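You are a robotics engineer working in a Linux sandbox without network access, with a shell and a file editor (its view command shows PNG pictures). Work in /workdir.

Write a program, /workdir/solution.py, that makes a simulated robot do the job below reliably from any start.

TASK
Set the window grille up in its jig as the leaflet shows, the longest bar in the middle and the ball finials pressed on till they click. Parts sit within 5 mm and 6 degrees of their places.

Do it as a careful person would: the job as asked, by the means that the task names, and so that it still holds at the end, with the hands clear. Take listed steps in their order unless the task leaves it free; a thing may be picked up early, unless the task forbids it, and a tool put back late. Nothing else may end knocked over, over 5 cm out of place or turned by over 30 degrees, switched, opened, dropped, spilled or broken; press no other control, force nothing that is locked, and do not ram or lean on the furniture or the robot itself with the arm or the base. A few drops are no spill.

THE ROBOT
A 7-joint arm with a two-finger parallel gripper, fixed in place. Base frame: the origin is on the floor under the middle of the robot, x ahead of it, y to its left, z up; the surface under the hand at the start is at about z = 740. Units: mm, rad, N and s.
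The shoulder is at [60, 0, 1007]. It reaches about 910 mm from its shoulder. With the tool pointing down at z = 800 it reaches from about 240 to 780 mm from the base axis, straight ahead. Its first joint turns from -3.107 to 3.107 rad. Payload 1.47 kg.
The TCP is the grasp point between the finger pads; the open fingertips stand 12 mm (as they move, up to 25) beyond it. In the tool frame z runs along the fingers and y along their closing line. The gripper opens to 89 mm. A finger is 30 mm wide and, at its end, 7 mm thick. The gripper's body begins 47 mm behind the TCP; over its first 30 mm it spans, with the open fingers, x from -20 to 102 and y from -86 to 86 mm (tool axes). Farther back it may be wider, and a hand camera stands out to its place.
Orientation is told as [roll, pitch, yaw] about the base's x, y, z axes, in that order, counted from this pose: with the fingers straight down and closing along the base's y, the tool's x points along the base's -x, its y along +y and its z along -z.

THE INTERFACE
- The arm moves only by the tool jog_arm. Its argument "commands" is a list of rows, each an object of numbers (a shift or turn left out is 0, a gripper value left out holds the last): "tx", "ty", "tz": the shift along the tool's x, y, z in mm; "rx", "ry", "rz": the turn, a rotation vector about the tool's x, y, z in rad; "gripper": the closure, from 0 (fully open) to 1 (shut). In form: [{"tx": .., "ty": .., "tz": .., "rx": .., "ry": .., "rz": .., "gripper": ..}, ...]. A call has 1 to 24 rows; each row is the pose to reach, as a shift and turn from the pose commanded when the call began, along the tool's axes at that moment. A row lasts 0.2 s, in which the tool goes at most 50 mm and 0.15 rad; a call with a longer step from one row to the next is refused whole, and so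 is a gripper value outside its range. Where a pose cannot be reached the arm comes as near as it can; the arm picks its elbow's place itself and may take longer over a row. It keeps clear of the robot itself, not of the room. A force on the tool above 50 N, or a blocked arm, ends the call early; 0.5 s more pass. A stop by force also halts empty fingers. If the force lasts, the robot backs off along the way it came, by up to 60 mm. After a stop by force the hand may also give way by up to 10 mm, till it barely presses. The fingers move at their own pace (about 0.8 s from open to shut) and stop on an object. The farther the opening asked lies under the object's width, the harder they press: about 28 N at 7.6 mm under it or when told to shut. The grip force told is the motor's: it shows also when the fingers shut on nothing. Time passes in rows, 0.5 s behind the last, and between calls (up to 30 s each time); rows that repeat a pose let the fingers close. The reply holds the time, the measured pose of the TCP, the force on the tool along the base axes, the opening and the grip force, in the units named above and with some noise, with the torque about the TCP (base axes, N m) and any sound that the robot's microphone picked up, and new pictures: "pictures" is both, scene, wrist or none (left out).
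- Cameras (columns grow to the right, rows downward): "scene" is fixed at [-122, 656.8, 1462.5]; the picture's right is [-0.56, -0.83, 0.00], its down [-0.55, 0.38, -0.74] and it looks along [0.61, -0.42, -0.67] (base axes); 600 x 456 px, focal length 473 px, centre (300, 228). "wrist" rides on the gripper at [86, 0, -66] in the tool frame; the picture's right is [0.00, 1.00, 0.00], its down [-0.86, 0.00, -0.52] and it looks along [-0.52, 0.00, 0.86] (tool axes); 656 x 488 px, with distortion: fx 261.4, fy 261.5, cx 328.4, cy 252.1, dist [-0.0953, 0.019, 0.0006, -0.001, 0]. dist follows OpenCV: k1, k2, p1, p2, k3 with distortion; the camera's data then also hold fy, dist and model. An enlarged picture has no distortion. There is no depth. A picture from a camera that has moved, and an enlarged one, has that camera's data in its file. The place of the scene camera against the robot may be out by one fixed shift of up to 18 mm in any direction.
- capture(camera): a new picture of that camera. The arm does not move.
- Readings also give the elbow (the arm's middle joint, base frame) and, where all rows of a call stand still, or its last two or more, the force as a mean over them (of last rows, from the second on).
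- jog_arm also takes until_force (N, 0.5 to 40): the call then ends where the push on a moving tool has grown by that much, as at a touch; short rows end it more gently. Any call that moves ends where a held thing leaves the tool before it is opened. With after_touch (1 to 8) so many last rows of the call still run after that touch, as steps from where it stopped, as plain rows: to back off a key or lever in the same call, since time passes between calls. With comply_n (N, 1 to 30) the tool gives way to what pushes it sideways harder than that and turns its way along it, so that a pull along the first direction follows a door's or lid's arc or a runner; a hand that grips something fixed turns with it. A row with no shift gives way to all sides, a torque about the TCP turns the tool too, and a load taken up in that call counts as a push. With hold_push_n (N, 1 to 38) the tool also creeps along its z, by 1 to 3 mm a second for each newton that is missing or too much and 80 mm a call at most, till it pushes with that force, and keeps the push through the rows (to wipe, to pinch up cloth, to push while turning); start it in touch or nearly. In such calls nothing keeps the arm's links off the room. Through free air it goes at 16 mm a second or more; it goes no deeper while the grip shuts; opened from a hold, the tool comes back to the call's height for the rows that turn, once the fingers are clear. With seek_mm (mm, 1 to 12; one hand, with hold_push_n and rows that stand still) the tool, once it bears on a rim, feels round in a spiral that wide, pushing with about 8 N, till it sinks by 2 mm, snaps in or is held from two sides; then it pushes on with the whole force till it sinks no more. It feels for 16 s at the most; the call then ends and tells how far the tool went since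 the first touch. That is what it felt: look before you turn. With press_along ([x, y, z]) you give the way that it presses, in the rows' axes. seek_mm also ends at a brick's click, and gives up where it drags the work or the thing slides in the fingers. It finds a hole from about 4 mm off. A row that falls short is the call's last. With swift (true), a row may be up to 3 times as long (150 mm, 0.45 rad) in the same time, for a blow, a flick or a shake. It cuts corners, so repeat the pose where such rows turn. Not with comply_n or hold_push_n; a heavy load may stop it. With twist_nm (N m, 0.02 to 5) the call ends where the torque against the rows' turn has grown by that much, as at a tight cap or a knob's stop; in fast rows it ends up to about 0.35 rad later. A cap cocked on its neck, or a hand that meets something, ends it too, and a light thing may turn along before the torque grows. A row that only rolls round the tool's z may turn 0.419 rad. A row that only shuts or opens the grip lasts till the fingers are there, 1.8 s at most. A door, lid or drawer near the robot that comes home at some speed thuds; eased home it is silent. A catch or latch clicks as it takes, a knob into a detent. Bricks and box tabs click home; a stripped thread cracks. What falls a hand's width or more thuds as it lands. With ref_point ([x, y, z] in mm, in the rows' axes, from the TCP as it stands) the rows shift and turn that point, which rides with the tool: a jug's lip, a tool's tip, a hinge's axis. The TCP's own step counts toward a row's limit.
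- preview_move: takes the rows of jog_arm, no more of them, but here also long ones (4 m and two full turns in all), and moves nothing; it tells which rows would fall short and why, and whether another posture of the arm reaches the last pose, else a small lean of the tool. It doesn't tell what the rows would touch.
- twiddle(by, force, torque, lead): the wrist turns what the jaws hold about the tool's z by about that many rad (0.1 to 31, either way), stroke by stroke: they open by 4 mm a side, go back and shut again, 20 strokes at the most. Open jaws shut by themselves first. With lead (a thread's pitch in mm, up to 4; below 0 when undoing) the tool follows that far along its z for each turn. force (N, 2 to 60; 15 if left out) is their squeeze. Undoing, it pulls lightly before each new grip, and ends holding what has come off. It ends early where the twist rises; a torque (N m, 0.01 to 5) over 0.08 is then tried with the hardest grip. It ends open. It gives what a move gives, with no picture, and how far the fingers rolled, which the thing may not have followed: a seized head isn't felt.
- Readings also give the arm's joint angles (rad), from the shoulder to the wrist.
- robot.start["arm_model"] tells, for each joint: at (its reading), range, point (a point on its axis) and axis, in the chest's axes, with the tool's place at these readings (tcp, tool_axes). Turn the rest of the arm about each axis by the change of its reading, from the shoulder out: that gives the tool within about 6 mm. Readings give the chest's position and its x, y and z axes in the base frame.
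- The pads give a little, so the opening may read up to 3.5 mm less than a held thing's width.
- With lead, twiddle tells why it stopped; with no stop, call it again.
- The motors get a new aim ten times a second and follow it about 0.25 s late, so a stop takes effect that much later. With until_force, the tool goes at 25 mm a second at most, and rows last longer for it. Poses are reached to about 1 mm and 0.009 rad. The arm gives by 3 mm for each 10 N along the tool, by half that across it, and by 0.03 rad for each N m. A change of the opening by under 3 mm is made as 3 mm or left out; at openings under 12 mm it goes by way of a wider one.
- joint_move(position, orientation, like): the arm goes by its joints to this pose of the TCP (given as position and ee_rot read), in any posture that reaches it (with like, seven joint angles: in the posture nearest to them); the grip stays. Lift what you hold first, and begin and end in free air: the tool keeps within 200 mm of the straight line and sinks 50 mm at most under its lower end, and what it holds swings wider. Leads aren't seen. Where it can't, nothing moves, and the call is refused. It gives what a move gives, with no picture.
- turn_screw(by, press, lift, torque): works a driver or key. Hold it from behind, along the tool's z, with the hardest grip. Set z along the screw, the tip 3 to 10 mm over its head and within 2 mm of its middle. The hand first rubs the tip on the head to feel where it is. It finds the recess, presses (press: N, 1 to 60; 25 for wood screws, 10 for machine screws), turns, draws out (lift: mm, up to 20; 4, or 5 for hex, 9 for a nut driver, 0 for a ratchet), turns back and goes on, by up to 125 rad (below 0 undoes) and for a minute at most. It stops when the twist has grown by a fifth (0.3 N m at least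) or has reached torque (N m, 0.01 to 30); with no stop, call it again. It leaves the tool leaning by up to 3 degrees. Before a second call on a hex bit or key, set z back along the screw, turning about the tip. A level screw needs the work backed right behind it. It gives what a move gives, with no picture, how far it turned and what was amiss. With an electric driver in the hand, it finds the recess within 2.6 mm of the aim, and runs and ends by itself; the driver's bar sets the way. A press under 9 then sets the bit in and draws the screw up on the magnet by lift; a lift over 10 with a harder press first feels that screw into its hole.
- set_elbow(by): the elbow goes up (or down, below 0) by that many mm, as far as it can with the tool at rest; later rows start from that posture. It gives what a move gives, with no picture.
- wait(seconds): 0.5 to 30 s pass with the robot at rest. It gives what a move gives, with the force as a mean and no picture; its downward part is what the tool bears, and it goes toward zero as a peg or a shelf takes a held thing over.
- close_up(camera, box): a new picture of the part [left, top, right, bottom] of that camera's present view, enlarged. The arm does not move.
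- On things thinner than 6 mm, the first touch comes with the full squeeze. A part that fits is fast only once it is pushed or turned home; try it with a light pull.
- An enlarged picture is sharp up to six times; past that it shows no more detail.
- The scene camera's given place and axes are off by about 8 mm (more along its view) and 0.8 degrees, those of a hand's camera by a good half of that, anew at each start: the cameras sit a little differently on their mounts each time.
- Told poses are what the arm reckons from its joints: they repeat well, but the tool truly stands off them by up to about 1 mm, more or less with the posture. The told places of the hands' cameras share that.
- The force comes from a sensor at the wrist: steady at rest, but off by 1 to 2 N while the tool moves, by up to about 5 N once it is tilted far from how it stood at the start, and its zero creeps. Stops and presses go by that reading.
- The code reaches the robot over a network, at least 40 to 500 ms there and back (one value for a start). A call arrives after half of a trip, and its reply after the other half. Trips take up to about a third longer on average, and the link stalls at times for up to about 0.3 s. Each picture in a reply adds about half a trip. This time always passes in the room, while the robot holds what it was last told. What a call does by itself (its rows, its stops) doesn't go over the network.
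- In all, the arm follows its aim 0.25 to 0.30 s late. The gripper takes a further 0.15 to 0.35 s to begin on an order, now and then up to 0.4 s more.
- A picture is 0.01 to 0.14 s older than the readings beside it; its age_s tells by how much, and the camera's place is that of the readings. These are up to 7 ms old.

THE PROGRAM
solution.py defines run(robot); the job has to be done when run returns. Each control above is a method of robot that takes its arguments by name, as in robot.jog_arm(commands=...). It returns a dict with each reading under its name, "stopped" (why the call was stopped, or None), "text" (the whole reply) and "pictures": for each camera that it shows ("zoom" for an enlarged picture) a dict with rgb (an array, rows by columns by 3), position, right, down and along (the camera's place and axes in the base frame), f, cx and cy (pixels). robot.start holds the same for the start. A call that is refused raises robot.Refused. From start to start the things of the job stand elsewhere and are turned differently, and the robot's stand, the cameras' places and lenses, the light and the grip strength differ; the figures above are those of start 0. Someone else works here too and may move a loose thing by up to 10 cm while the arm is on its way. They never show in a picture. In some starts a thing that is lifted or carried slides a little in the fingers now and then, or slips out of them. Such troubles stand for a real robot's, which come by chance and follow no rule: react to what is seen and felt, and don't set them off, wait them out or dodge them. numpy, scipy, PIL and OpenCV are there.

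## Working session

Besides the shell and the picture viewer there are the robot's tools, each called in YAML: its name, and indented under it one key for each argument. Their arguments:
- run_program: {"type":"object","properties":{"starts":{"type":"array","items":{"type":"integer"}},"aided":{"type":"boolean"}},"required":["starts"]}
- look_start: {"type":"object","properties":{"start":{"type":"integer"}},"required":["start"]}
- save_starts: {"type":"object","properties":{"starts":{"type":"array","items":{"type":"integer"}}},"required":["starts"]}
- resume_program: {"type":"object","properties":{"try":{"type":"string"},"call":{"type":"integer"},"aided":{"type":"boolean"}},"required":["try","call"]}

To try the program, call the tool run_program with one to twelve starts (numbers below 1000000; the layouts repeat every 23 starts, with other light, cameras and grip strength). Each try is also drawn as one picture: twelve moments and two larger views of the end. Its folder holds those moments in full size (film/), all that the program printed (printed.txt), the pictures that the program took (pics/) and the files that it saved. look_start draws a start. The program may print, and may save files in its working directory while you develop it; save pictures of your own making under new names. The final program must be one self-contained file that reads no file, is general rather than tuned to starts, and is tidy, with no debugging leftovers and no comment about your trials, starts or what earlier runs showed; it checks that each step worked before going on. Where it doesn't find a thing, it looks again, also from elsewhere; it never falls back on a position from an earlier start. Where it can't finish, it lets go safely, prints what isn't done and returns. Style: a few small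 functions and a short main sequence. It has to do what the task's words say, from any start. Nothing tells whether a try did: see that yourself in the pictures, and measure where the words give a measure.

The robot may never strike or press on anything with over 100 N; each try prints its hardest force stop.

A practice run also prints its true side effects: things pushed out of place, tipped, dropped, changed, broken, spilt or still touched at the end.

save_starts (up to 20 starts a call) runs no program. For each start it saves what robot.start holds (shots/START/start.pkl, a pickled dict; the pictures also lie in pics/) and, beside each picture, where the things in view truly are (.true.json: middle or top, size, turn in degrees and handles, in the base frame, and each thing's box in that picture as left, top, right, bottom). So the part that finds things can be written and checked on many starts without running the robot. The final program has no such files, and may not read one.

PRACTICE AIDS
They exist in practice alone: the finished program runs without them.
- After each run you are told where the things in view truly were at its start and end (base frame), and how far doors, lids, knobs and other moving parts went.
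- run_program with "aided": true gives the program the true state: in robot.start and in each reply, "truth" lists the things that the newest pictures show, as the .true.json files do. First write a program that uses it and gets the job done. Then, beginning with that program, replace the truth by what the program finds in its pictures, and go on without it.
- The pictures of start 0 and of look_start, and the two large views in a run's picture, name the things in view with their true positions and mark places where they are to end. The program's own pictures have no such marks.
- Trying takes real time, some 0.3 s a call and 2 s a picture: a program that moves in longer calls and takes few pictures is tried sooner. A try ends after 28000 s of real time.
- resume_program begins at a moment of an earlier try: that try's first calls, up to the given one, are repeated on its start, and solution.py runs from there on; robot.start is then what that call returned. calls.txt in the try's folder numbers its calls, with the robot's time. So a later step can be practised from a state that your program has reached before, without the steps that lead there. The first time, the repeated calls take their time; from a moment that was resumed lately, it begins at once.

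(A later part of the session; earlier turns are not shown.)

```bash
cd /workdir && cat src/a_geom.py src/b_shapes.py src/bb_parts.py src/c_arm.py
```

```text
"""Builds the window grille in its jig: rail, bars, sleeves, rail, rings, rail, finials.

Everything is found with the wrist camera. Units are mm, rad and N; poses are 4 x 4 matrices.
"""
import contextlib
import copy
import functools
import itertools

import cv2
import numpy as np
from scipy.optimize import least_squares
from scipy.spatial import cKDTree
from scipy.spatial.distance import cdist
from scipy.spatial.transform import Rotation

UP = np.array([0.0, 0.0, 1.0])


class Trouble(Exception):
    """A step did not go as planned."""


# ---------------------------------------------------------------- geometry

def pose(R=np.eye(3), p=(0, 0, 0)):
    T = np.eye(4)
    T[:3, :3], T[:3, 3] = R, p
    return T


def shift(x=0.0, y=0.0, z=0.0):
    return pose(p=(x, y, z))


def turn(axis, degrees):
    k = 'xyz'.index(axis)
    i, j = (k + 1) % 3, (k + 2) % 3
    T = np.eye(4)
    T[i, i] = T[j, j] = np.cos(np.radians(degrees))
    T[j, i] = np.sin(np.radians(degrees))
    T[i, j] = -T[j, i]
    return T


def inverse(T):
    return pose(T[:3, :3].T, -T[:3, :3].T @ T[:3, 3])


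def apply(T, points):
    """Carries points along by a pose, or by each of a stack of poses."""
    points = np.asarray(points, float)
    moved = points @ np.swapaxes(T[..., :3, :3], -1, -2)
    return moved + (T[..., None, :3, 3] if T.ndim > 2 else T[:3, 3])


def unit(v):
    return v / np.maximum(np.linalg.norm(v, axis=-1, keepdims=True), 1e-9)


def rotvec(R):
    return Rotation.from_matrix(R).as_rotvec()


def matrix(vector):
    return Rotation.from_rotvec(vector).as_matrix()


def heading(v):
    return np.degrees(np.arctan2(v[1], v[0]))


def grid(*axes):
    return np.stack(np.meshgrid(*axes, indexing='ij'), -1).reshape(-1, len(axes))


DOWNWARD = turn('x', 180)


def hand(yaw, tilt):
    """Fingers down with the camera toward the heading yaw, then swung by tilt so that the camera rises."""
    return turn('z', yaw) @ DOWNWARD @ turn('y', tilt)



# ---------------------------------------------------------------- shapes

class Piece:
    """A solid along z with this outline of (radius, z): round, or square and lengthened by stretch along x and y."""

    def __init__(self, outline, stretch=None, at=(0, 0), hollow=False):
        self.outline, self.stretch = np.array(outline, float), stretch
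        self.at, self.hollow = np.array([*at, 0.0]), hollow

    def holds(self, points):
        across = np.abs(points - self.at)[..., :2]
        radius = np.linalg.norm(across, axis=-1) if self.stretch is None else (across - self.stretch).max(-1)
        return radius < np.interp(points[..., 2], *self.outline.T[::-1], left=-1e3, right=-1e3)

    def corners(self, r, z):
        return np.array([[1, 1, 1], [-1, 1, 1], [-1, -1, 1], [1, -1, 1]]) * [*(r + np.array(self.stretch)), z] + self.at

    def loop(self, r, z, step):
        """Points and directions all round the piece at this radius and height."""
        if self.stretch is not None:
            corners = self.corners(r, z)
            return np.vstack([stroke(a, b, step) for a, b in zip(corners, np.roll(corners, 1, 0))])
        angle = np.linspace(0, 2 * np.pi, int(2 * np.pi * r / step) + 6, endpoint=False)
        c, s = np.cos(angle), np.sin(angle)
        return np.c_[self.at + np.c_[r * c, r * s, z + 0 * c], -s, c, 0 * c]

    def skin(self, step):
        closed = np.r_[[[0, self.outline[0, 1]]], self.outline, [[0, self.outline[-1, 1]]]]
        rows = np.vstack([closed] + [stroke(a, b, step)[:, :2] for a, b in zip(closed, closed[1:])])
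        return np.vstack([self.loop(r, z, step)[:, :3] for r, z in rows])

    def rims(self):
        """Points and directions along the sharp edges."""
        slopes = unit(np.diff(self.outline, axis=0))
        sharp = np.r_[True, (slopes[1:] * slopes[:-1]).sum(1) < 0.9, True]
        rims = [self.loop(r, z, 1.5) for r, z in self.outline[sharp]]
        if self.stretch is not None:
            rims += [stroke(a, b, 1.5) for low, high in zip(self.outline, self.outline[1:])
                     for a, b in zip(self.corners(*low), self.corners(*high))]
        return np.vstack(rims)

    def curves(self):
        """Points and normals all over the round faces."""
        if self.stretch is not None or self.hollow:
            return np.zeros((0, 6))
        r, z, dr, dz = np.vstack([stroke(a, b, 1.5) for a, b in zip(self.outline, self.outline[1:])]).T
        return np.vstack([np.c_[self.at + np.c_[r * c, r * s, z], dz * c, dz * s, -dr]
                          for c, s in ((np.cos(a), np.sin(a)) for a in np.radians(np.arange(0, 360, 5)))])


def stroke(a, b, step):
    """Evenly spaced points between a and b, each followed by the direction."""
    count = int(np.linalg.norm(b - a) / step) + 1
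    return np.c_[a + np.outer((np.arange(count) + 0.5) / count, b - a), np.tile(unit(b - a), (count, 1))]


def block(x, y, z):
    half = np.abs([x[1] - x[0], y[1] - y[0]]) / 2
    return Piece([(half.min(), z[0]), (half.min(), z[1])], half - half.min(), (np.mean(x), np.mean(y)))


def slab(length, width, z, x=0, y=0):
    return block((x - length / 2, x + length / 2), (y - width / 2, y + width / 2), z)


class Shape:
    """Solid pieces less hollow ones."""

    def __init__(self, *pieces, step=1.5):
        self.pieces = pieces
        self.skins = [piece.skin(step) for piece in pieces if not piece.hollow]
        self.skin = np.vstack(self.skins)
        self.sample = np.random.default_rng(0).permutation(self.skin)[:600]
        self.low, self.high = self.skin.min(0), self.skin.max(0)
        self.size = np.linalg.norm(self.high - self.low)

    def edges(self):
        return np.vstack([piece.rims() for piece in self.pieces]), np.vstack([piece.curves() for piece in self.pieces])

    def tree(self):
        return cKDTree(self.skin)

    def holds(self, points):
        near = ((points >= self.low) & (points <= self.high)).all(-1)
        solid, hollow = (np.any([p.holds(points[near]) for p in self.pieces if p.hollow == h], 0) for h in (0, 1))
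        near[near] = solid & ~hollow
        return near


def fingertip(width):
    """How far the fingertips stand beyond the TCP at this opening."""
    return np.sqrt(56 ** 2 - (width / 2 - 9) ** 2) - 31.5


@functools.cache
def gripper(width, whole=True):
    """The hand at this opening; if not whole, only what its own camera can see of it."""
    gap, tip = width / 2, fingertip(width)
    pieces = [block((-20, 28), (-50, 50), (-77, -47))]
    for side in (np.array([1, 1]), np.array([-1, -1])):
        pieces += [block((-15, 15), side * (gap, gap + 7.5), (tip - 41, tip)),
                   block((-8.5, 8.5), side * (gap + 7.5, gap + 14), (tip - 41, tip - 9)),
                   block((-14, 14), side * (min(gap + 1, 15 + gap / 2), gap + 24), (-47, tip - 41)),
                   block((-9, 9), side * (gap + 14, 51 + 0.42 * width), (-75, -33))]
    if whole:
        pieces += [block((-28, 34), (-50, 50), (-110, -77)), block((-38, 38), (-50, 50), (-160, -110)),
                   block((-56, -28), (-18, 18), (-122, -82)), block((68, 110), (-16, 16), (-100, -56)),
                   block((34, 90), (-12, 12), (-135, -88)), Piece([(58, -190), (58, -150)]),
                   Piece([(48, -300), (48, -190)])]
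    return Shape(*pieces, step=5.0)


@functools.cache
def hand_points(width, held_width):
    """Points on the hand at this opening, with the fingers as long as they get when they close to the other width."""
    body = gripper(width).skin
    body = body + np.outer(body[:, 2] > -5, [0, 0, max(fingertip(held_width) - fingertip(width), 0)])
    return np.r_[body[body[:, 2] > -78], body[body[:, 2] <= -78][::4]]


@functools.cache
def envelope():
    """Points on the hand, with the fingers at any opening."""
    return np.vstack([hand_points(89, 89)] + [p[p[:, 2] > -47] for p in (hand_points(15, 15), hand_points(52, 52))])


# ---------------------------------------------------------------- the parts and the workplace

PITCH, SLACK = 58, 9
STATIONS = PITCH * np.arange(-2, 3)
JIG_TOP, SOCKET_FLOOR = 44, 14
UPRIGHT, ON_SIDE, TOPPLED = np.eye(4), turn('y', 90), turn('y', 84)


class Kind:
    """A sort of thing: its shape, the colour it is told by, and its rests as (attitude, heights of the support)."""

    def __init__(self, name, shape, colour, rests, spins=(), grips=(), cell=3.0):
        self.name, self.shape, self.colour, self.cell = name, shape, colour, cell
        self.spins = np.array(spins)
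        self.grips = [grip for grip in grips if not shape.holds(apply(inverse(grip.held), grip.points[grip.points[:, 2] < -30])).any()]
        self.rests = [shift(z=height - apply(attitude, shape.skin)[:, 2].min()) @ attitude
                      for attitude, heights in rests for height in heights]


class Thing:
    def __init__(self, kind, T):
        self.kind, self.shape, self.T, self.examined = kind, kind.shape, T, False

    @property
    def place(self):
        return self.T[:3, 3]

    @property
    def middle(self):
        return apply(self.T, (self.shape.low + self.shape.high) / 2)

    @property
    def points(self):
        return apply(self.T, self.shape.sample)

    @property
    def foot(self):
        return np.r_[self.middle[:2], self.points[:, 2].min()]


def spins(count, reversible=False):
    """The turns that leave a part looking the same."""
    return [turn('z', 360 * k / count) @ turn('y', end) for k in range(count) for end in (0, 180)[:1 + reversible]]


class Hold:
    """A part's pose in the hand, and the width that the fingers have on it."""

    def __init__(self, held, width):
        self.held, self.width, self.points = held, width, hand_points(width + SLACK, width)

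    def shortfall(self, T, terrain):
        """How far above this pose the hand has to stop."""
        depth = terrain.depths(apply(T, self.points))[:, 0].max()
        return depth + min(0.2 + depth / 10, 1.5) if depth > 0 else 0.0


class Grip(Hold):
    """A way to take a part that lies in this attitude: the pads close on the anchor and reach at most depth under it."""

    def __init__(self, attitude, width, anchor, yaw, tilt, depth, cost=0.0, beyond=0.0):
        down, tip = -hand(yaw, tilt)[2, :3], fingertip(width)
        pad, corner = np.array([0, 0, tip - 12 + beyond]), np.array([15 * np.sign(down[0]), 0, tip])
        pad += max((corner - pad) @ down - depth, 0) * down
        super().__init__(inverse(shift(*anchor) @ hand(yaw, tilt) @ shift(*-pad)) @ attitude, width)
        self.attitude, self.cost = attitude, cost


def bar_kind(name, length):
    shape = Shape(Piece([(4, -length), (5, 1 - length), (5, -14), (3.5, -11)], (0, 0)),
                  Piece([(3.45, -11), (3.45, -1.5), (2, 0)]))
    grips = [Grip(UPRIGHT, 10, (0, 0, -26), 0, tilt, 30) for tilt in range(-60, 51, 10)]
    grips += [Grip(ON_SIDE, 10, (-60, 0, 0), yaw, tilt, 4) for yaw in (0, 180) for tilt in range(-50, 51, 10)]
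    return Kind(name, shape, 'black', [(UPRIGHT, [SOCKET_FLOOR]), (ON_SIDE, [0, 10])], spins(4), grips)


def fixture_kind(name, length, width, *pieces):
    return Kind(name, Shape(slab(length, width, (0, 10)), *pieces), 'pale', [(UPRIGHT, [0])], cell=6.0)


BARS = bar_kind('short bar', 181), bar_kind('medium bar', 206), bar_kind('long bar', 231)
SHORT_BAR, MEDIUM_BAR, LONG_BAR = BARS
RAIL = Kind(
    'rail', Shape(slab(270, 22, (-4, 4)), *[
        Piece([(7, -4.01), (5.6, -2.6), (5.6, 2.6), (7, 4.01)], (0, 0), (x, 0), True) for x in STATIONS]),
    'steel', [(UPRIGHT, [22, 0, 10])], spins(2, True),
    [Grip(UPRIGHT, 22, (x, 0, 0), 0, tilt, depth, ((x / 40) ** 2 + abs(tilt) / 80) * (9 + abs(tilt)) / depth / 2)
     for x in (0, -20, 20, -30, 30, -40, 40) for tilt in range(-40, 41, 5) for depth in (3, 9)], cell=4.0)
SLEEVE = Kind(
    'sleeve', Shape(Piece([(10.5, -30), (10.5, -10), (12.3, -8), (11.4, -6.5), (13, 0), (11.4, 6.5),
                           (12.3, 8), (10.5, 10), (10.5, 30)]),
                    Piece([(8.7, -30.01), (7.7, -29), (7.7, 29), (8.7, 30.01)], hollow=True)),
    'iron', [(UPRIGHT, [0, 10]), (ON_SIDE, [0, 10])], spins(24, True),
    [Grip(UPRIGHT, 21, (0, 0, 21), 0, tilt, 10) for tilt in (-55, -45, -38, -20, 0, 30, 55, 65)]
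    + [Grip(ON_SIDE, 21, (x, 0, 0), 0, tilt, 9) for x in (-22, 22) for tilt in range(-50, 51, 10)])
RING = Kind(
    'ring', Shape(Piece([(23, -8), (23, 8)]), Piece([(19.5, -8.01), (19.5, 8.01)], hollow=True)),
    'steel', [(ON_SIDE, [0, 10]), (UPRIGHT, [0, 10])], spins(72, True),
    [Grip(ON_SIDE, 16, (0, 0, 0), 90, 0, 30, beyond=22)]
    + [Grip(ON_SIDE, 46, (0, 0, 0), 0, tilt, 8, 1) for tilt in (-35, 0, 35)]
    + [Grip(UPRIGHT, 46, (0, 0, 0), 0, tilt, 6.5) for tilt in range(-60, 61, 15)])
FINIAL = Kind(
    'finial', Shape(Piece([(5.7, -10.5)] + [(11.3 * np.cos(a), 11.3 * np.sin(a)) for a in np.radians(range(-40, 91, 5))]),
                    Piece([(8.2, -22.8), (9.15, -21.8), (9.15, -11.5), (8.2, -10.5)])),
    'brass', [(TOPPLED, [0, 10]), (UPRIGHT, [0])], spins(24),
    [Grip(TOPPLED, 23, (0, 0, 0), yaw + skew, tilt, 10, abs(skew) / 12) for yaw in (0, 180) for skew in (0, -20, 20)
     for tilt in (-50, -40, -30, -20, 0, 20, 30, 40, 50)]
    + [Grip(TOPPLED, 34, (-5.5, y, 0), yaw, tilt, 8, 1) for y in (-9, 0, 9) for yaw in (90, 270)
       for tilt in (-35, 0, 35, 55)]
    + [Grip(UPRIGHT, 23, (0, 0, 0), 0, tilt, 12, 4) for tilt in (-40, -20, 0, 20)])

JIG = fixture_kind('jig', 340, 79, slab(300, 43, (10, JIG_TOP)), *[
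    Piece([(5.2, SOCKET_FLOOR), (5.2, JIG_TOP - 0.9), (6.1, JIG_TOP + 0.01)], (0, 0), (x, 0), True) for x in STATIONS],
    *[slab(14, 43, (JIG_TOP, 50), x) for x in (-143, 143)],
    *[slab(35, 10, (JIG_TOP, 50), x, y) for x in (-118.5, 118.5) for y in (-16.5, 16.5)])
BAR_RACK = fixture_kind('bar rack', 256, 52, slab(232, 30, (10, 44)))
RAIL_RACK = fixture_kind('rail rack', 200, 160, *[slab(11, 140, (10, 22), x) for x in (-81, 81)])
CRADLE = fixture_kind('ring cradle', 310, 40, *[slab(6, 24, (10, 15), 76.7 * k + x) for k in np.arange(-1.5, 2)
                                                for x in (-20, 20)])
PEG_BOARD = fixture_kind('peg board', 240, 40, *[Piece([(2.5, 10), (2.5, 17)], at=(48 * k, 0)) for k in range(-2, 3)])
LEAFLET = Kind('leaflet', Shape(slab(4, 420, (0, 297)), step=2.0), 'paper', [(turn('y', 33), [2])], cell=12.0)
GRILLE = Kind('grille', Shape(slab(270, 26, (JIG_TOP, 245))), 'black', [])

STOCK = {LEAFLET: 1, LONG_BAR: 1, MEDIUM_BAR: 2, SHORT_BAR: 2, FINIAL: 5, RAIL: 3, RING: 4, SLEEVE: 3,
         JIG: 1, RAIL_RACK: 1, CRADLE: 1, PEG_BOARD: 1, BAR_RACK: 1}
MAP_LOW, MAP_HIGH = np.array([-400.0, -1100.0]), np.array([1300.0, 1300.0])

# ---------------------------------------------------------------- the arm

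class Kinematics:
    """Forward and inverse kinematics for whole stacks of postures."""

    def __init__(self, start):
        model, chest = start['arm_model'], np.array(start['chest position'])
        self.at = np.array(model['at'])
        self.points, self.axes = np.array(model['point']) + chest, unit(np.array(model['axis']))
        self.tool = pose(matrix(rotvec(np.array(model['tool_axes']).T)), model['tcp'] + chest)
        self.cross = np.array([np.cross(np.eye(3), axis) for axis in self.axes])
        self.shoulder = self.points[0]
        ranges = np.array(model['range'])
        self.low = np.maximum(ranges[:, 0] + 0.15, [-9, -0.62, -1.2, 0.65, -2.4, -1.2, -9])
        self.high = np.minimum(ranges[:, 1] - 0.15, [9, 1.6, 1.2, 2.93, 2.4, 2.3, 9])

    def forward(self, q):
        """The tool's poses, and the points and axes of the joints."""
        R, t = np.tile(np.eye(3), (len(q), 1, 1)), np.zeros((len(q), 3))
        points, axes = [], []
        for point, axis, K, angle in zip(self.points, self.axes, self.cross, (q - self.at).T[..., None, None]):
            points.append(R @ point + t)
            axes.append(R @ axis)
            R = R @ (np.eye(3) + np.sin(angle) * K + (1 - np.cos(angle)) * (K @ K))
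            t = points[-1] - R @ point
        T = np.tile(np.eye(4), (len(q), 1, 1))
        T[:, :3, :3], T[:, :3, 3] = R, t
        return T @ self.tool, np.stack(points, 1), np.stack(axes, 1)

    def follow(self, goals, q, steps=14, relax=0):
        """Postures near q for the goals, and which of them get there; relax steps also ease the posture."""
        for step in range(steps + relax):
            T, points, axes = self.forward(q)
            error = np.c_[(goals - T)[:, :3, 3] / 300, rotvec(goals[:, :3, :3] @ T[:, :3, :3].swapaxes(1, 2))]
            Jt = np.concatenate([np.cross(axes, T[:, None, :3, 3] - points) / 300, axes], 2)
            J = Jt.swapaxes(1, 2)
            ease = (step < relax) * (0.6 * (np.clip(q, self.low + 0.25, self.high - 0.25) - q)
                                     - q * [0, 0, 0.15, 0, 0.02, 0, 0])
            rest = error[..., None] - J @ ease[..., None]
            change = ease + (Jt @ np.linalg.solve(J @ Jt + 5e-4 * np.eye(6), rest))[..., 0]
            change *= np.minimum(1, 0.4 / (np.abs(change).max(1, keepdims=True) + 1e-9))
            q = np.clip(q + change, self.low, self.high)
        return q, np.linalg.norm(error, axis=1) < 0.003

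    def strain(self, q):
        """How awkward the postures are."""
        near_limit = q - np.clip(q, self.low + 0.3, self.high - 0.3)
        return 8 * (near_limit ** 2).sum(-1) + q ** 2 @ [0, 0, 0.6, 0, 0.1, 0, 0.03]

    def solve(self, goals):
        """The easiest elbow-up posture for each goal, and its strain (infinite out of reach)."""
        seeds = np.array([[0, 0, 0, 2, a, 1, b] for a, b in ((0, 0), (0.5, 2), (-0.5, -2))], float)
        wrist = apply(goals, [[0, 0, -250]])[:, 0] - self.shoulder
        q = np.tile(seeds, (len(goals), 1))
        q[:, 0] = np.repeat(np.arctan2(wrist[:, 1], wrist[:, 0]), len(seeds))
        q, reached = self.follow(np.repeat(goals, len(seeds), 0), q, 8, 24)
        strain = np.where(reached, self.strain(q), np.inf).reshape(len(goals), -1)
        return q[np.arange(len(goals)) * len(seeds) + strain.argmin(1)], strain.min(1)

    def links(self, q):
        """Points along the middle of the forearm."""
        _, points, axes = self.forward(q)
        elbow, wrist = points[:, 3], points[:, 5]
        return np.concatenate([np.linspace(a, wrist, 9, axis=1) for a in (elbow, wrist - 340 * axes[:, 4])], 1)


class Arm:
    """The robot's calls in terms of poses; aim is the pose last commanded, at the pose last measured."""

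    def __init__(self, robot):
        self.robot, self.kin, self.clicks = robot, Kinematics(robot.start), 0
        self.read(robot.start)
        self.aim = self.at

    def read(self, reply):
        R = Rotation.from_euler('xyz', reply['ee_rot']).as_matrix() @ np.diag([-1.0, 1.0, -1.0])
        self.at, self.q = pose(R, reply['position']), np.array(reply['joint angles'])
        self.opening, self.force = reply['opening'], np.array(reply['force'])
        self.text = reply['text']
        self.clicks += 'snap' in self.text
        self.stopped = bool(reply['stopped']) or 'out of reach' in self.text

    def call(self, control, **arguments):
        try:
            return getattr(self.robot, control)(**arguments)
        except self.robot.Refused as refusal:
            raise Trouble(f'the robot refused a call ({refusal})') from None

    def jog(self, goal, speed=150.0, rest=0, **guards):
        """Moves the tool along a straight line at that speed (mm/s); False if it is stopped on the way."""
        while True:
            start, way = self.aim, inverse(self.aim) @ goal
            twist = np.r_[way[:3, 3], rotvec(way[:3, :3])]
            total = int(max(np.linalg.norm(twist[:3]) / (0.2 * speed), np.linalg.norm(twist[3:]) / 0.1)) + 1
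            shares = np.arange(1, min(total, 24 - rest) + 1) / total
            rows = [dict(zip(('tx', 'ty', 'tz', 'rx', 'ry', 'rz'), (twist * share).tolist()))
                    for share in np.r_[shares, [shares[-1]] * rest]]
            self.read(self.call('jog_arm', commands=rows, **guards))
            share = shares[-1]
            if self.stopped:
                share = (inverse(start) @ self.at)[:3, 3] @ twist[:3] / max(twist[:3] @ twist[:3], 1e-9)
            self.aim = start @ pose(matrix(twist[3:] * share), twist[:3] * share)
            if self.stopped and "row's line" not in self.text:
                self.aim = self.at
            if self.stopped or share == 1:
                return not self.stopped

    def swing(self, q):
        """Goes to a posture by the joints, in stretches short enough to keep to the planned way."""
        for posture in np.linspace(self.q, q, int(np.abs(q - self.q).max() / 1.1) + 2)[1:]:
            T = self.kin.forward(posture[None])[0][0]
            angles = Rotation.from_matrix(T[:3, :3] @ np.diag([-1.0, 1.0, -1.0])).as_euler('xyz')
            try:
                self.read(self.robot.joint_move(position=T[:3, 3].tolist(), orientation=angles.tolist(),
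                                                like=posture.tolist()))
                self.aim = self.at if self.stopped else T
            except self.robot.Refused:
                all(self.jog(T) for T in self.kin.forward(np.linspace(self.q, posture, 9))[0][1:])
            if self.stopped:
                raise Trouble('a move was cut short')

    def set_fingers(self, width):
        closure = float(np.clip(1 - width / 89, 0, 1))
        self.read(self.call('jog_arm', commands=[{'gripper': closure}]))

    def seek(self):
        """Feels round under a light downward push until what is held sinks."""
        down = -self.at[2, :3]
        self.read(self.call('jog_arm', commands=[{'tz': 0.0}] * 4, hold_push_n=10, seek_mm=5, press_along=down.tolist()))
        self.aim = self.at

    def pause(self, seconds=0.5):
        self.read(self.call('wait', seconds=seconds))
```

```bash
cd /workdir && cat src/d_vision.py src/e_spot.py
```

```text
# ---------------------------------------------------------------- pictures

CONTRAST = np.array([[0.4, 0.4, 0.2], [1.2, 0.0, -1.2]], 'f4').T


def lens(picture):
    return np.array([[picture['f'], 0, picture['cx'] - 0.5], [0, picture.get('fy', picture['f']), picture['cy'] - 0.5],
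                     [0, 0, 1]])


def camera_pose(picture):
    return pose(matrix(rotvec(np.array([picture[axis] for axis in ('right', 'down', 'along')]).T)), picture['position'])


class View:
    """A picture of the wrist camera, rid of its distortion; mount is the camera's true pose against the told one."""

    def __init__(self, picture, tool, opening, mount=np.eye(4)):
        self.f, rgb = picture['f'], picture['rgb']
        self.K = lens(picture)
        if 'dist' in picture:
            self.K[:2, 2] *= 1.08
            maps = cv2.initUndistortRectifyMap(lens(picture), np.array(picture['dist']), None, self.K,
                                               (int(1.08 * rgb.shape[1]), int(1.08 * rgb.shape[0])), cv2.CV_32FC1)
            rgb = cv2.remap(rgb, *maps, cv2.INTER_CUBIC, borderMode=cv2.BORDER_REPLICATE)
        self.rgb = cv2.GaussianBlur(rgb.astype('f4'), (0, 0), 0.7)
        self.told = camera_pose(picture)
        self.hand, self.T = (gripper(round(opening), False), tool), self.told @ mount

    @property
    def eye(self):
        return self.T[:3, 3]

    @property
    def tint(self):
        """Each pixel's warmth and yellowness."""
        return np.log(self.rgb + 4) @ np.array([[1, 0, -1], [-0.6, 1, -0.4]], 'f4').T

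    def carried(self, tool):
        """The same picture as if the hand had taken it at this pose."""
        view = copy.copy(self)
        view.hand, view.T = (self.hand[0], tool), tool @ inverse(self.hand[1]) @ self.T
        return view

    def project(self, points):
        seen = apply(inverse(self.T), points) @ self.K.T
        return np.clip(seen[..., :2] / np.maximum(seen[..., 2:], 1e-3), -2e4, 2e4).astype('f4')

    def shows(self, points, border=4):
        pixels = self.project(points)
        return ((pixels > border) & (pixels < np.array(self.rgb.shape[1::-1]) - border)).all(-1)

    def remoteness(self, thing):
        """The distance to the thing, made greater as far as it is out of sight."""
        points = thing.points[:40]
        seen = self.shows(points) & ~hidden(points, self.eye, [self.hand])
        return np.linalg.norm(points - self.eye, axis=1).mean() / (seen.mean() + 0.01)

    def onto(self, image, low, high, cell, z):
        """The image as it falls on a rectangle at the level z; rows run along x and columns along y."""
        plane = np.array([[0, cell, low[0]], [cell, 0, low[1]], [0, 0, z], [0, 0, 1]])
        size = [int((b - a) / cell) for a, b in zip(low, high)][::-1]
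        return cv2.warpPerspective(image, self.K @ inverse(self.T)[:3] @ plane, size,
                                   flags=cv2.INTER_LINEAR | cv2.WARP_INVERSE_MAP)

    def floor_points(self, z):
        """Where each pixel's line of sight meets the level z."""
        way = grid(*map(np.arange, self.rgb.shape[:2]), [1])[:, [1, 0, 2]] @ (self.T[:3, :3] @ np.linalg.inv(self.K)).T
        return (self.eye + way * (self.eye[2] - z) / np.maximum(-way[:, 2:], 1e-3)).reshape(self.rgb.shape)

    def uncovered(self, things=()):
        """1 where the picture shows neither the hand nor one of these things."""
        mask = np.ones(self.rgb.shape[:2], 'f4')
        for shape, T in [self.hand] + [(thing.shape, thing.T) for thing in things]:
            for skin in shape.skins:
                points = apply(T, skin[::1 + len(skin) // 2000])
                pixels = self.project(points[(points - self.eye) @ self.T[:3, 2] > 15])
                if len(pixels):
                    cv2.fillConvexPoly(mask, cv2.convexHull(pixels.round().astype('i4')), 0)
        return cv2.erode(mask, np.ones((3, 3)))

    def likeness(self, colour, wood):
        """From -1 to 1, how much each pixel has that colour; wood is the tint of the bench."""
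        warm, yellow = (self.tint - wood).astype('f4').transpose(2, 0, 1)
        grey = self.rgb.mean(2) + 4
        woody = np.minimum(0.14 - np.abs(warm - 0.02), 0.002 * (grey - 30)) / 0.04
        steel = (-warm - 0.15) / 0.08
        if colour in ('black', 'iron'):
            dark = (np.log(cv2.medianBlur(grey.clip(0, 255).astype('u1'), 91) / grey) - 0.33) / 0.15
            value = dark + 0.5 if colour == 'black' else np.maximum(dark, np.minimum(steel, dark + 2.5))
        elif colour == 'paper':
            white = np.minimum((-warm - 0.1) / 0.05, (grey / np.median(np.r_[grey[woody > 0], 99]) - 1.15) / 0.1)
            value = cv2.morphologyEx(white, cv2.MORPH_CLOSE, np.ones((25, 25)))
        elif colour == 'pale':
            pale, bare = yellow + 0.01 * np.log(grey), (woody > 0) * self.uncovered()
            around = cv2.blur(pale * bare, (121, 121)) / (cv2.blur(bare, (121, 121)) + 1e-6)
            value = cv2.GaussianBlur((pale - around) * bare, (0, 0), 1.2) / 0.025
        else:
            value = {'wood': woody, 'steel': steel, 'brass': (warm + 8 * yellow - 0.52) / 0.2}[colour]
        return np.clip(value, -1, 1).astype('f4')


def calibrate(views, wood, height):
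    """The camera's mount and the bench's height that make the marks on the bench coincide in all views."""
    marks, pairs = [], []
    for view in views:
        sheet = (view.eye[:2] - 480, view.eye[:2] + 480, 1.5, height)
        bare = cv2.blur(view.likeness('wood', wood), (15, 15)) * cv2.erode(view.uncovered(), np.ones((41, 41))) > 0.7
        found, looks = cv2.SIFT_create(1200, contrastThreshold=0.008).detectAndCompute(
            view.onto(view.rgb.mean(2), *sheet).astype('u1'), view.onto(bare.astype('u1'), *sheet))
        if len(found) > 10:
            marks.append((view, np.array([[*sheet[0] + 1.5 * np.flip(f.pt), height] for f in found]), looks))
    for (a, at_a, looks_a), (b, at_b, looks_b) in itertools.combinations(marks, 2):
        best = cv2.BFMatcher().knnMatch(looks_a, looks_b, 2, mask=(cdist(at_a, at_b) < 40).astype('u1'))
        pairs += [[(v.told, apply(inverse(v.T), p)) for v, p in ((a, at_a[m[0].queryIdx]), (b, at_b[m[0].trainIdx]))]
                  for m in best if len(m) == 2 and m[0].distance < min(0.7 * m[1].distance, 260)]
    if len(pairs) < 200:
        raise Trouble('too few marks on the bench to gauge the camera by')
    told, rays = (np.array([[end[k] for end in pair] for pair in pairs[::1 + len(pairs) // 4000]]) for k in (0, 1))

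    def mismatch(x):
        T = told @ pose(matrix(x[3:6] / 200), x[:3])
        way = (T[..., :3, :3] @ rays[..., None])[..., 0]
        hit = T[..., :2, 3] + way[..., :2] * (height + x[6] - T[..., 2, 3:]) / way[..., 2:]
        return (hit[:, 0] - hit[:, 1]).ravel()

    x = np.zeros(7)
    for scale in (3, 0.6):
        x = least_squares(mismatch, x, loss='cauchy', f_scale=scale).x
    return pose(matrix(x[3:6] / 200), x[:3]), height + x[6]


# ---------------------------------------------------------------- fitting a thing's edges to pictures

def hidden(points, eye, solids):
    """Which of the points cannot be seen from the eye for one of the solids, given as (shape, pose)."""
    covered, shares = np.zeros(len(points), bool), np.linspace(0.02, 0.99, 30) ** 1.5
    for shape, T in solids:
        start, way = apply(inverse(T), points), unit(eye - points) @ T[:3, :3] + 1e-9
        walls = (np.array([[shape.low], [shape.high]]) - start) / way
        near, far = walls.min(0).max(1).clip(1.2), walls.max(0).min(1).clip(None, np.linalg.norm(eye - points, axis=1))
        hit = (near < far) & ~covered
        if hit.any():
            steps = near[hit, None] + np.outer((far - near)[hit], shares)
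            covered[hit] = shape.holds(start[hit, None] + way[hit, None] * steps[..., None]).any(1)
    return covered


def outline(thing, view, others, count=900):
    """Points on the edges of the thing that the view shows, and the directions across these edges."""
    rims, curves = (np.c_[apply(thing.T, e[:, :3]), e[:, 3:] @ thing.T[:3, :3].T] for e in thing.shape.edges)
    rims[:, 3:] = np.cross(rims[:, 3:], unit(rims[:, :3] - view.eye))
    grazed = np.abs((unit(curves[:, :3] - view.eye) * curves[:, 3:]).sum(1)) < 0.044
    edges = np.r_[rims[np.linalg.norm(rims[:, 3:], axis=1) > 0.15], curves[grazed]]
    edges = edges[view.shows(edges[:, :3])]
    points, across = np.hsplit(edges[::1 + len(edges) // count], 2)
    solids = [view.hand] + [(other.shape, other.T) for other in [thing, *others]]
    seen = ~hidden(points + 0.08 * across, view.eye, solids)
    return points[seen], unit(across[seen])


def edge_profiles(view, points, across, reach):
    """The edges in the picture up to reach mm to either side of each point: their offsets and their clearness."""
    pixel = np.linalg.norm(points - view.eye, axis=1, keepdims=True) / view.f
    step = np.maximum(0.6 * pixel, reach / 24)
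    along = np.cross(across, unit(points - view.eye)) * np.maximum(1.2 * pixel, 0.35)
    line = points[:, None] + (step * np.arange(-26, 27))[..., None] * across[:, None]
    colours = sum(cv2.remap(view.rgb, view.project(line + k * along[:, None]), None, cv2.INTER_LINEAR,
                            borderMode=cv2.BORDER_REPLICATE) for k in (-1, 0, 1)) / 3
    slope = np.linalg.norm((colours[:, 2:] - colours[:, :-2]) @ CONTRAST, axis=2)
    left, mid, right = slope[:, :-2], slope[:, 1:-1], slope[:, 2:]
    peak = (mid > left) & (mid >= right)
    offsets = np.arange(-24, 25) + peak * 0.5 * (right - left) / np.maximum(2 * mid - left - right, 1e-6)
    return offsets * step, peak * mid ** 2 / (mid ** 2 + (2 + 3 * np.median(slope)) ** 2), pixel


def align(thing, views, others, spread, frame, moved, reach, search):
    """One linear step of a fit: the shift and turn in the frame that lay the edges on the pictures', and the match."""
    rows = []
    for view in views:
        points, across = outline(thing, view, others, 1200 // len(views))
        if len(points) > 15:
            levers = np.c_[across @ frame[:3, :3], np.cross(points - frame[:3, 3], across) @ frame[:3, :3]]
            rows.append((levers, *edge_profiles(view, points, across, reach)))
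    if not rows:
        return np.zeros(6), 0.0
    J, offsets, clear, pixel = (np.concatenate(column) for column in zip(*rows))
    x, blur, scaled = np.zeros(6), np.hypot(reach / 7, pixel), J * spread
    telling = (scaled @ np.linalg.inv(scaled.T @ scaled + 0.003 * len(J) * np.eye(6)) * scaled).sum(1)
    say = 0.5 * telling / telling.sum() + 0.5 / len(J)
    if search:
        tries = np.random.default_rng(0).normal(size=(3000, 6)) * spread * np.linspace(0, 1.3, 3000)[:, None]
        bins = np.linspace(-reach, reach, 33)
        votes = np.array([(clear * np.exp(-0.5 * ((offsets - b) / blur) ** 2)).max(1) for b in bins])
        votes[[0, -1]] = votes.mean()
        cells = np.clip(tries @ J.T / reach * 16 + 16.5, 0, 32).astype(int)
        x = tries[np.argmax(votes[cells, np.arange(len(J))] @ say - 0.004 * ((tries / spread) ** 2).sum(1))]
    for width in np.geomspace(reach / 5, 0.2, 10):
        weights = clear * np.exp(-0.5 * ((offsets - (J @ x)[:, None]) / np.hypot(width, 0.7 * pixel)) ** 2)
        total = weights.sum(1) + 1e-9
        trust = total / (total + 0.25) * 40 / len(J) / (0.15 + 0.3 * pixel[:, 0]) ** 2
        x = np.linalg.solve(J.T * trust @ J + np.diag(spread ** -2),
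                            J.T * trust @ ((weights * offsets).sum(1) / total) - moved / spread ** 2)
    return x, weights.max(1) @ say


def fit(thing, views, others, shifts, turns, frame=None):
    """Moves the thing to where the views show it, by about these shifts (mm) and turns (degrees) in the frame.

    Returns how well its edges then match, from 0 to 1.
    """
    frame = shift(*thing.middle) if frame is None else frame
    spread, moved = np.r_[shifts, np.radians(turns)] + 1e-6, np.zeros(6)
    lever = np.linalg.norm(thing.points - frame[:3, 3], axis=1).max()
    wide = np.clip(2.2 * max(max(shifts), spread[3:].max() * lever), 2.5, 30)
    for reach, search in ((wide, True), (max(wide / 3, 2), wide > 9), (1.5, False)):
        x, match = align(thing, views, others, spread, frame, moved, reach, search)
        thing.T = frame @ pose(matrix(x[3:]), x[:3]) @ inverse(frame) @ thing.T
        frame, moved = frame @ shift(*x[:3]), moved + x
    return match


def credible(thing, match, views, others, floor):
    """The match of a pose, lessened as far as the thing would be out of sight, or inside the bench or a fixture."""
    points, solids = thing.points + 1.2 * UP, [(other.shape, other.T) for other in others]
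    inside = [other.shape.holds(apply(inverse(other.T), points)) for other in others if other.kind.colour == 'pale']
    seen = np.mean([view.shows(points[:40]) & ~hidden(points[:40], view.eye, solids + [view.hand]) for view in views])
    return match * min(seen / 0.5, 1) - np.any(inside + [points[:, 2] < floor], 0).mean()


def search(thing, views, others, floor):
    """Tries poses at random round that of a part which may lie askew, and keeps one that matches clearly better."""
    luck, shape = np.random.default_rng(0), thing.shape
    centre = shift(*(shape.low + shape.high) / 2)
    play = np.minimum(20 / np.linalg.norm((shape.high - shape.low) * (1 - np.eye(3)), axis=1), 0.35)

    def merit(guess):
        match = fit(guess, views, others, (1, 1, 1), np.degrees(play) / 6, guess.T @ centre)
        return credible(guess, match, views, others, floor)

    best = merit(Thing(thing.kind, thing.T)) + 0.04
    for wild in (1.6, 0.8, 0.4) * 7:
        jolt = pose(matrix(luck.normal(0, wild * play)), luck.normal(0, 3 * wild, 3))
        guess = Thing(thing.kind, thing.T @ centre @ jolt @ inverse(centre))
        fit(guess, views, others, (3, 3, 3), np.degrees(play) / 2, guess.T @ centre)
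        if (value := merit(guess)) > best:
            best, thing.T = value, guess.T


# ---------------------------------------------------------------- spotting things in several pictures

class Hull:
    """How far the views agree that a colour fills the points of a region, from -1 to 1."""

    def __init__(self, views, weights, colour, wood, low, high, cell):
        self.views, self.region, self.images, self.levels = views, (low, high, cell), [], {}
        for view, weight in zip(views, weights):
            likeness = view.likeness(colour, wood)
            self.images.append(np.dstack([np.minimum(likeness, 1.5 * likeness) * weight, weight]).astype('f4'))

    def level(self, z):
        if z not in self.levels:
            total = sum(view.onto(image, *self.region, z) for view, image in zip(self.views, self.images))
            self.levels[z] = np.maximum(total[..., 0] / np.maximum(total[..., 1], 1), -1)
        return self.levels[z]


@functools.cache
def stencil(kind, rest):
    """Points in a thing and points around it as it rests on the bench, on a few levels."""
    T, gap = kind.rests[rest], 1.6 * kind.cell
    if kind is LEAFLET:
        rises, across = np.arange(0, 200, 18), np.arange(-195, 200, 30)
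        front, sides = grid([-10, -18, -26], across, [0]), grid([0], [-240, -225, 225, 240], rises)
        return apply(T, grid([0], across, rises)).round(), np.r_[front, apply(T, sides)].round()
    skin = apply(T, kind.shape.skin)
    low, high = skin.min(0), skin.max(0)
    bottom = max(low[2], JIG_TOP * (high[2] > 100))
    heights = np.arange(3 * ((high[2] - 1) // 3), bottom, -3 * np.ceil((high[2] - bottom) / 24))
    points = grid(*(np.arange(low[k] - 2 * gap, high[k] + 2 * gap, kind.cell / 3) for k in (0, 1)),
                  np.r_[heights[0] + 9 * np.arange(1, 3), heights])
    points = np.random.default_rng(0).permutation(points)[:60000]
    solid = kind.shape.holds(apply(inverse(T), points))
    away = cKDTree(skin).query(points, distance_upper_bound=2 * gap)[0]
    return points[solid][:160], points[~solid & (away > gap) & (away < 2 * gap)][:160]


def spot(kind, hull, height, allowed):
    """Scores and poses for things of this kind, best first; allowed tells at which places they can be."""
    low, _, cell = hull.region
    found = []
    for rest, T in enumerate(kind.rests):
        inner, outer = stencil(kind, rest)
        points = np.r_[inner, outer]
        heights, storey = np.unique(points[:, 2], return_inverse=True)
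        radii = np.linalg.norm(points[:, :2], axis=1)
        pad, core = int(radii.max() / cell) + 2, radii[:len(inner)].argmin()
        volume = np.pad([hull.level(height + z) for z in heights], ((0, 0), (pad, pad), (pad, pad)))
        near = np.ones((2 * int(max(radii[core], kind.shape.size / 16) / cell + 1) + 1,) * 2)
        cells = np.argwhere(cv2.dilate(hull.level(height + inner[core, 2]), near) > 0.2)
        cells = cells[allowed(low + cells * cell)]
        starts = (cells + pad) @ [volume.shape[2], 1]
        yaws = np.linspace(0, 360, int(4 * radii.max() / cell), endpoint=False)
        scores = np.zeros((len(yaws), len(cells)), 'f4')
        for yaw, score in zip(yaws, scores):
            x, y, _ = np.round(apply(turn('z', yaw), points) / cell).astype(int).T
            steps = (storey * volume.shape[1] + x) * volume.shape[2] + y
            likely = volume.ravel()[steps[:20, None] + starts].mean(0) > 0.1
            values = volume.ravel()[steps[:, None] + starts[likely]]
            score[likely] = values[:len(inner)].mean(0) - values[len(inner):].clip(0).mean(0)
        found += [(score - 0.03 * rest, shift(*low + at * cell, height) @ turn('z', yaws[k]) @ T)
                  for score, k, at in zip(scores.max(0), scores.argmax(0), cells) if score > 0.1]
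    return sorted(found, key=lambda entry: -entry[0])


def clash(a, b):
    """Whether two things would take up the same room."""
    if np.linalg.norm(a.place - b.place) > a.shape.size + b.shape.size:
        return False
    points = apply(inverse(b.T), a.points[:200])
    margin = 2 * a.kind.cell
    return np.mean(b.shape.tree.query(points, distance_upper_bound=margin)[0] < margin) > 0.3


class Bench:
    """What is known of the workplace: the bench itself, and the things that are fixed, loose or mounted."""

    def __init__(self, views, height):
        sheet = ((250, -400), (700, 600), 6, height)
        tints = np.concatenate([v.onto(v.tint, *sheet)[v.onto(v.uncovered(), *sheet) > 0.99] for v in views])
        self.wood = np.median(tints[np.abs(tints - np.median(tints, 0))[:, 0] < 0.12], 0)
        self.mount, self.height = np.eye(4), height
        self.fixtures, self.loose, self.mounted, self.mistakes = [], [], [], []
        self.find_top(views)

    @property
    def things(self):
        return self.fixtures + self.loose + self.mounted

    def terrain(self, more=(), without=()):
        return Terrain([thing for thing in self.things + list(more) if thing not in without], self.height)

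    def hazards(self, *more):
        """The terrain with all that may be there though it is not known to be."""
        unsure = any(self.missing(kind) for kind in BARS)
        racks = [Thing(GRILLE, thing.T) for thing in self.fixtures if thing.kind is BAR_RACK and unsure]
        return self.terrain([*more, *racks, *self.mistakes[-4:]])

    def around(self, thing):
        return [other for other in self.things if other is not thing]

    def gauge(self, views):
        """Finds out how the camera sits on the hand and where exactly the bench's top is."""
        self.mount, self.height = calibrate(views, self.wood, self.height)
        for view in views:
            view.T = view.told @ self.mount
        self.find_top(views)

    def find_top(self, views):
        """Maps how far each place lies inside the bench's edge."""
        weights = [view.uncovered() * self.sharpness(view) for view in views]
        hull = Hull(views, weights, 'wood', self.wood, MAP_LOW, MAP_HIGH, 5.0)
        wood = cv2.medianBlur((hull.level(self.height) > 0.15).astype('u1'), 7)
        wood = cv2.morphologyEx(wood, cv2.MORPH_OPEN, cv2.getStructuringElement(cv2.MORPH_ELLIPSE, (11, 11)))
        outlines = cv2.findContours(wood, cv2.RETR_EXTERNAL, cv2.CHAIN_APPROX_SIMPLE)[0]
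        if not outlines:
            raise Trouble('no bench is to be seen')
        corners = cv2.boxPoints(cv2.minAreaRect(max(outlines, key=cv2.contourArea))).round().astype('i4')
        self.top = 5 * cv2.distanceTransform(cv2.fillConvexPoly(0 * wood, corners, 1), cv2.DIST_L2, 5)

    def sharpness(self, view):
        return np.minimum(500 ** 2 / ((view.floor_points(self.height) - view.eye) ** 2).sum(2), 1).astype('f4')

    def cells(self, places):
        cells = np.clip(np.round((places[..., :2] - MAP_LOW) / 5), 0, np.array(self.top.shape) - 1).astype(int)
        return cells[..., 0], cells[..., 1]

    def inset(self, places):
        return self.top[self.cells(places)]

    def dismiss(self, thing):
        """Strikes off a thing that turned out not to be there."""
        (self.loose if thing.kind.grips else self.fixtures).remove(thing)
        self.mistakes.append(thing)

    def free_rests(self, kind, shoulder):
        """Ways for a part to lie on the clearest patches of the bench that are not behind the jig, best first."""
        free, rests = (self.top > 0).astype('u1'), []
        for thing in self.things:
            for far in (1, 1.15, 1.3, 1.45) if thing.kind is JIG else [1]:
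                free[self.cells(shoulder + (thing.points - shoulder) * far)] = 0
        room = (5 * cv2.distanceTransform(free, cv2.DIST_L2, 5)).clip(0, 90)
        places = np.insert(MAP_LOW + 20 * np.argwhere(free[::4, ::4]), 2, self.height, 1)
        for T, yaw in itertools.product([T for T in kind.rests if Thing(kind, T).foot[2] < 1], range(0, 360, 30)):
            part = Thing(kind, turn('z', yaw) @ shift(*-Thing(kind, T).middle[:2]) @ T)
            clear = room[self.cells(places[:, None] + part.points[:60])].min(1)
            merit = clear - ((np.linalg.norm((places - shoulder)[:, :2], axis=1) - 480) / 22) ** 2 - 1e3 * (clear < 15)
            for _ in range(3):
                best = merit.argmax()
                rests.append((merit[best], Thing(kind, shift(*places[best]) @ part.T)))
                merit[np.linalg.norm(places - places[best], axis=1) < 100] = -np.inf
        return [rest for merit, rest in sorted(rests, key=lambda entry: -entry[0]) if merit > -100]

    def missing(self, kind):
        return STOCK[kind] - sum(thing.kind is kind for thing in self.things)

    def find(self, views):
        """Looks in the views for all that is missing."""
        cells = np.argwhere(self.top)
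        low, high = MAP_LOW + 5 * cells.min(0), MAP_LOW + 5 * cells.max(0)
        anywhere = [self.sharpness(view) for view in views]
        on_top = [self.inset(view.floor_points(self.height)) > 5 for view in views]
        for colour, kinds in itertools.groupby(filter(self.missing, STOCK), lambda kind: kind.colour):
            known, kinds = [thing for thing in self.things if thing.kind.colour != 'pale'], list(kinds)
            weights = (view.uncovered(known) * sharp * (top | (colour == 'paper'))
                       for view, sharp, top in zip(views, anywhere, on_top))
            hull = Hull(views, weights, colour, self.wood, low, high, min(kind.cell for kind in kinds))
            for kind in kinds:
                (self.loose if kind.grips else self.fixtures).extend(self.best(kind, self.missing(kind), hull))
            del hull

    def possible(self, places):
        """Whether a thing can stand at these places: on the bench, in sight, and not under the leaflet."""
        shelter = Terrain([thing for thing in self.fixtures if thing.kind is LEAFLET], self.height)
        exposed = shelter.depths(np.insert(places, 2, self.height + 40, 1))[:, 4] < 0
        return exposed & (self.inset(places) > 8) & (np.hypot(*places.T) < 1100)

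    def best(self, kind, count, hull):
        """The likeliest things of one kind, told by their colour and then by their edges."""
        taken = [thing for thing in self.things if (thing.kind.colour == 'pale') == (kind.colour == 'pale')]
        mistakes, rated = [thing for thing in self.mistakes if thing.kind is kind], []
        for score, T in spot(kind, hull, self.height, self.possible):
            thing = Thing(kind, T)
            if len(rated) == count + 2 + len(mistakes) or (score < 0.25 and kind.grips):
                break
            if not any(clash(thing, other) for other in taken):
                taken.append(Thing(kind, T))
                yaw = min(25, np.degrees(2.6 * kind.cell / kind.shape.size))
                views = sorted(hull.views, key=lambda view: view.remoteness(thing))[:5]
                match = fit(thing, views, self.things, (0.7 * kind.cell, 0.7 * kind.cell, 1.5), (0.5, 0.5, yaw))
                rated.append((score + match - 0.25 * sum(clash(thing, other) for other in mistakes), thing))
                thing.note = (score, match)
        self.rated = sorted(rated, key=lambda entry: -entry[0])
        return [thing for _, thing in sorted(rated, key=lambda entry: -entry[0])[:count]]
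```

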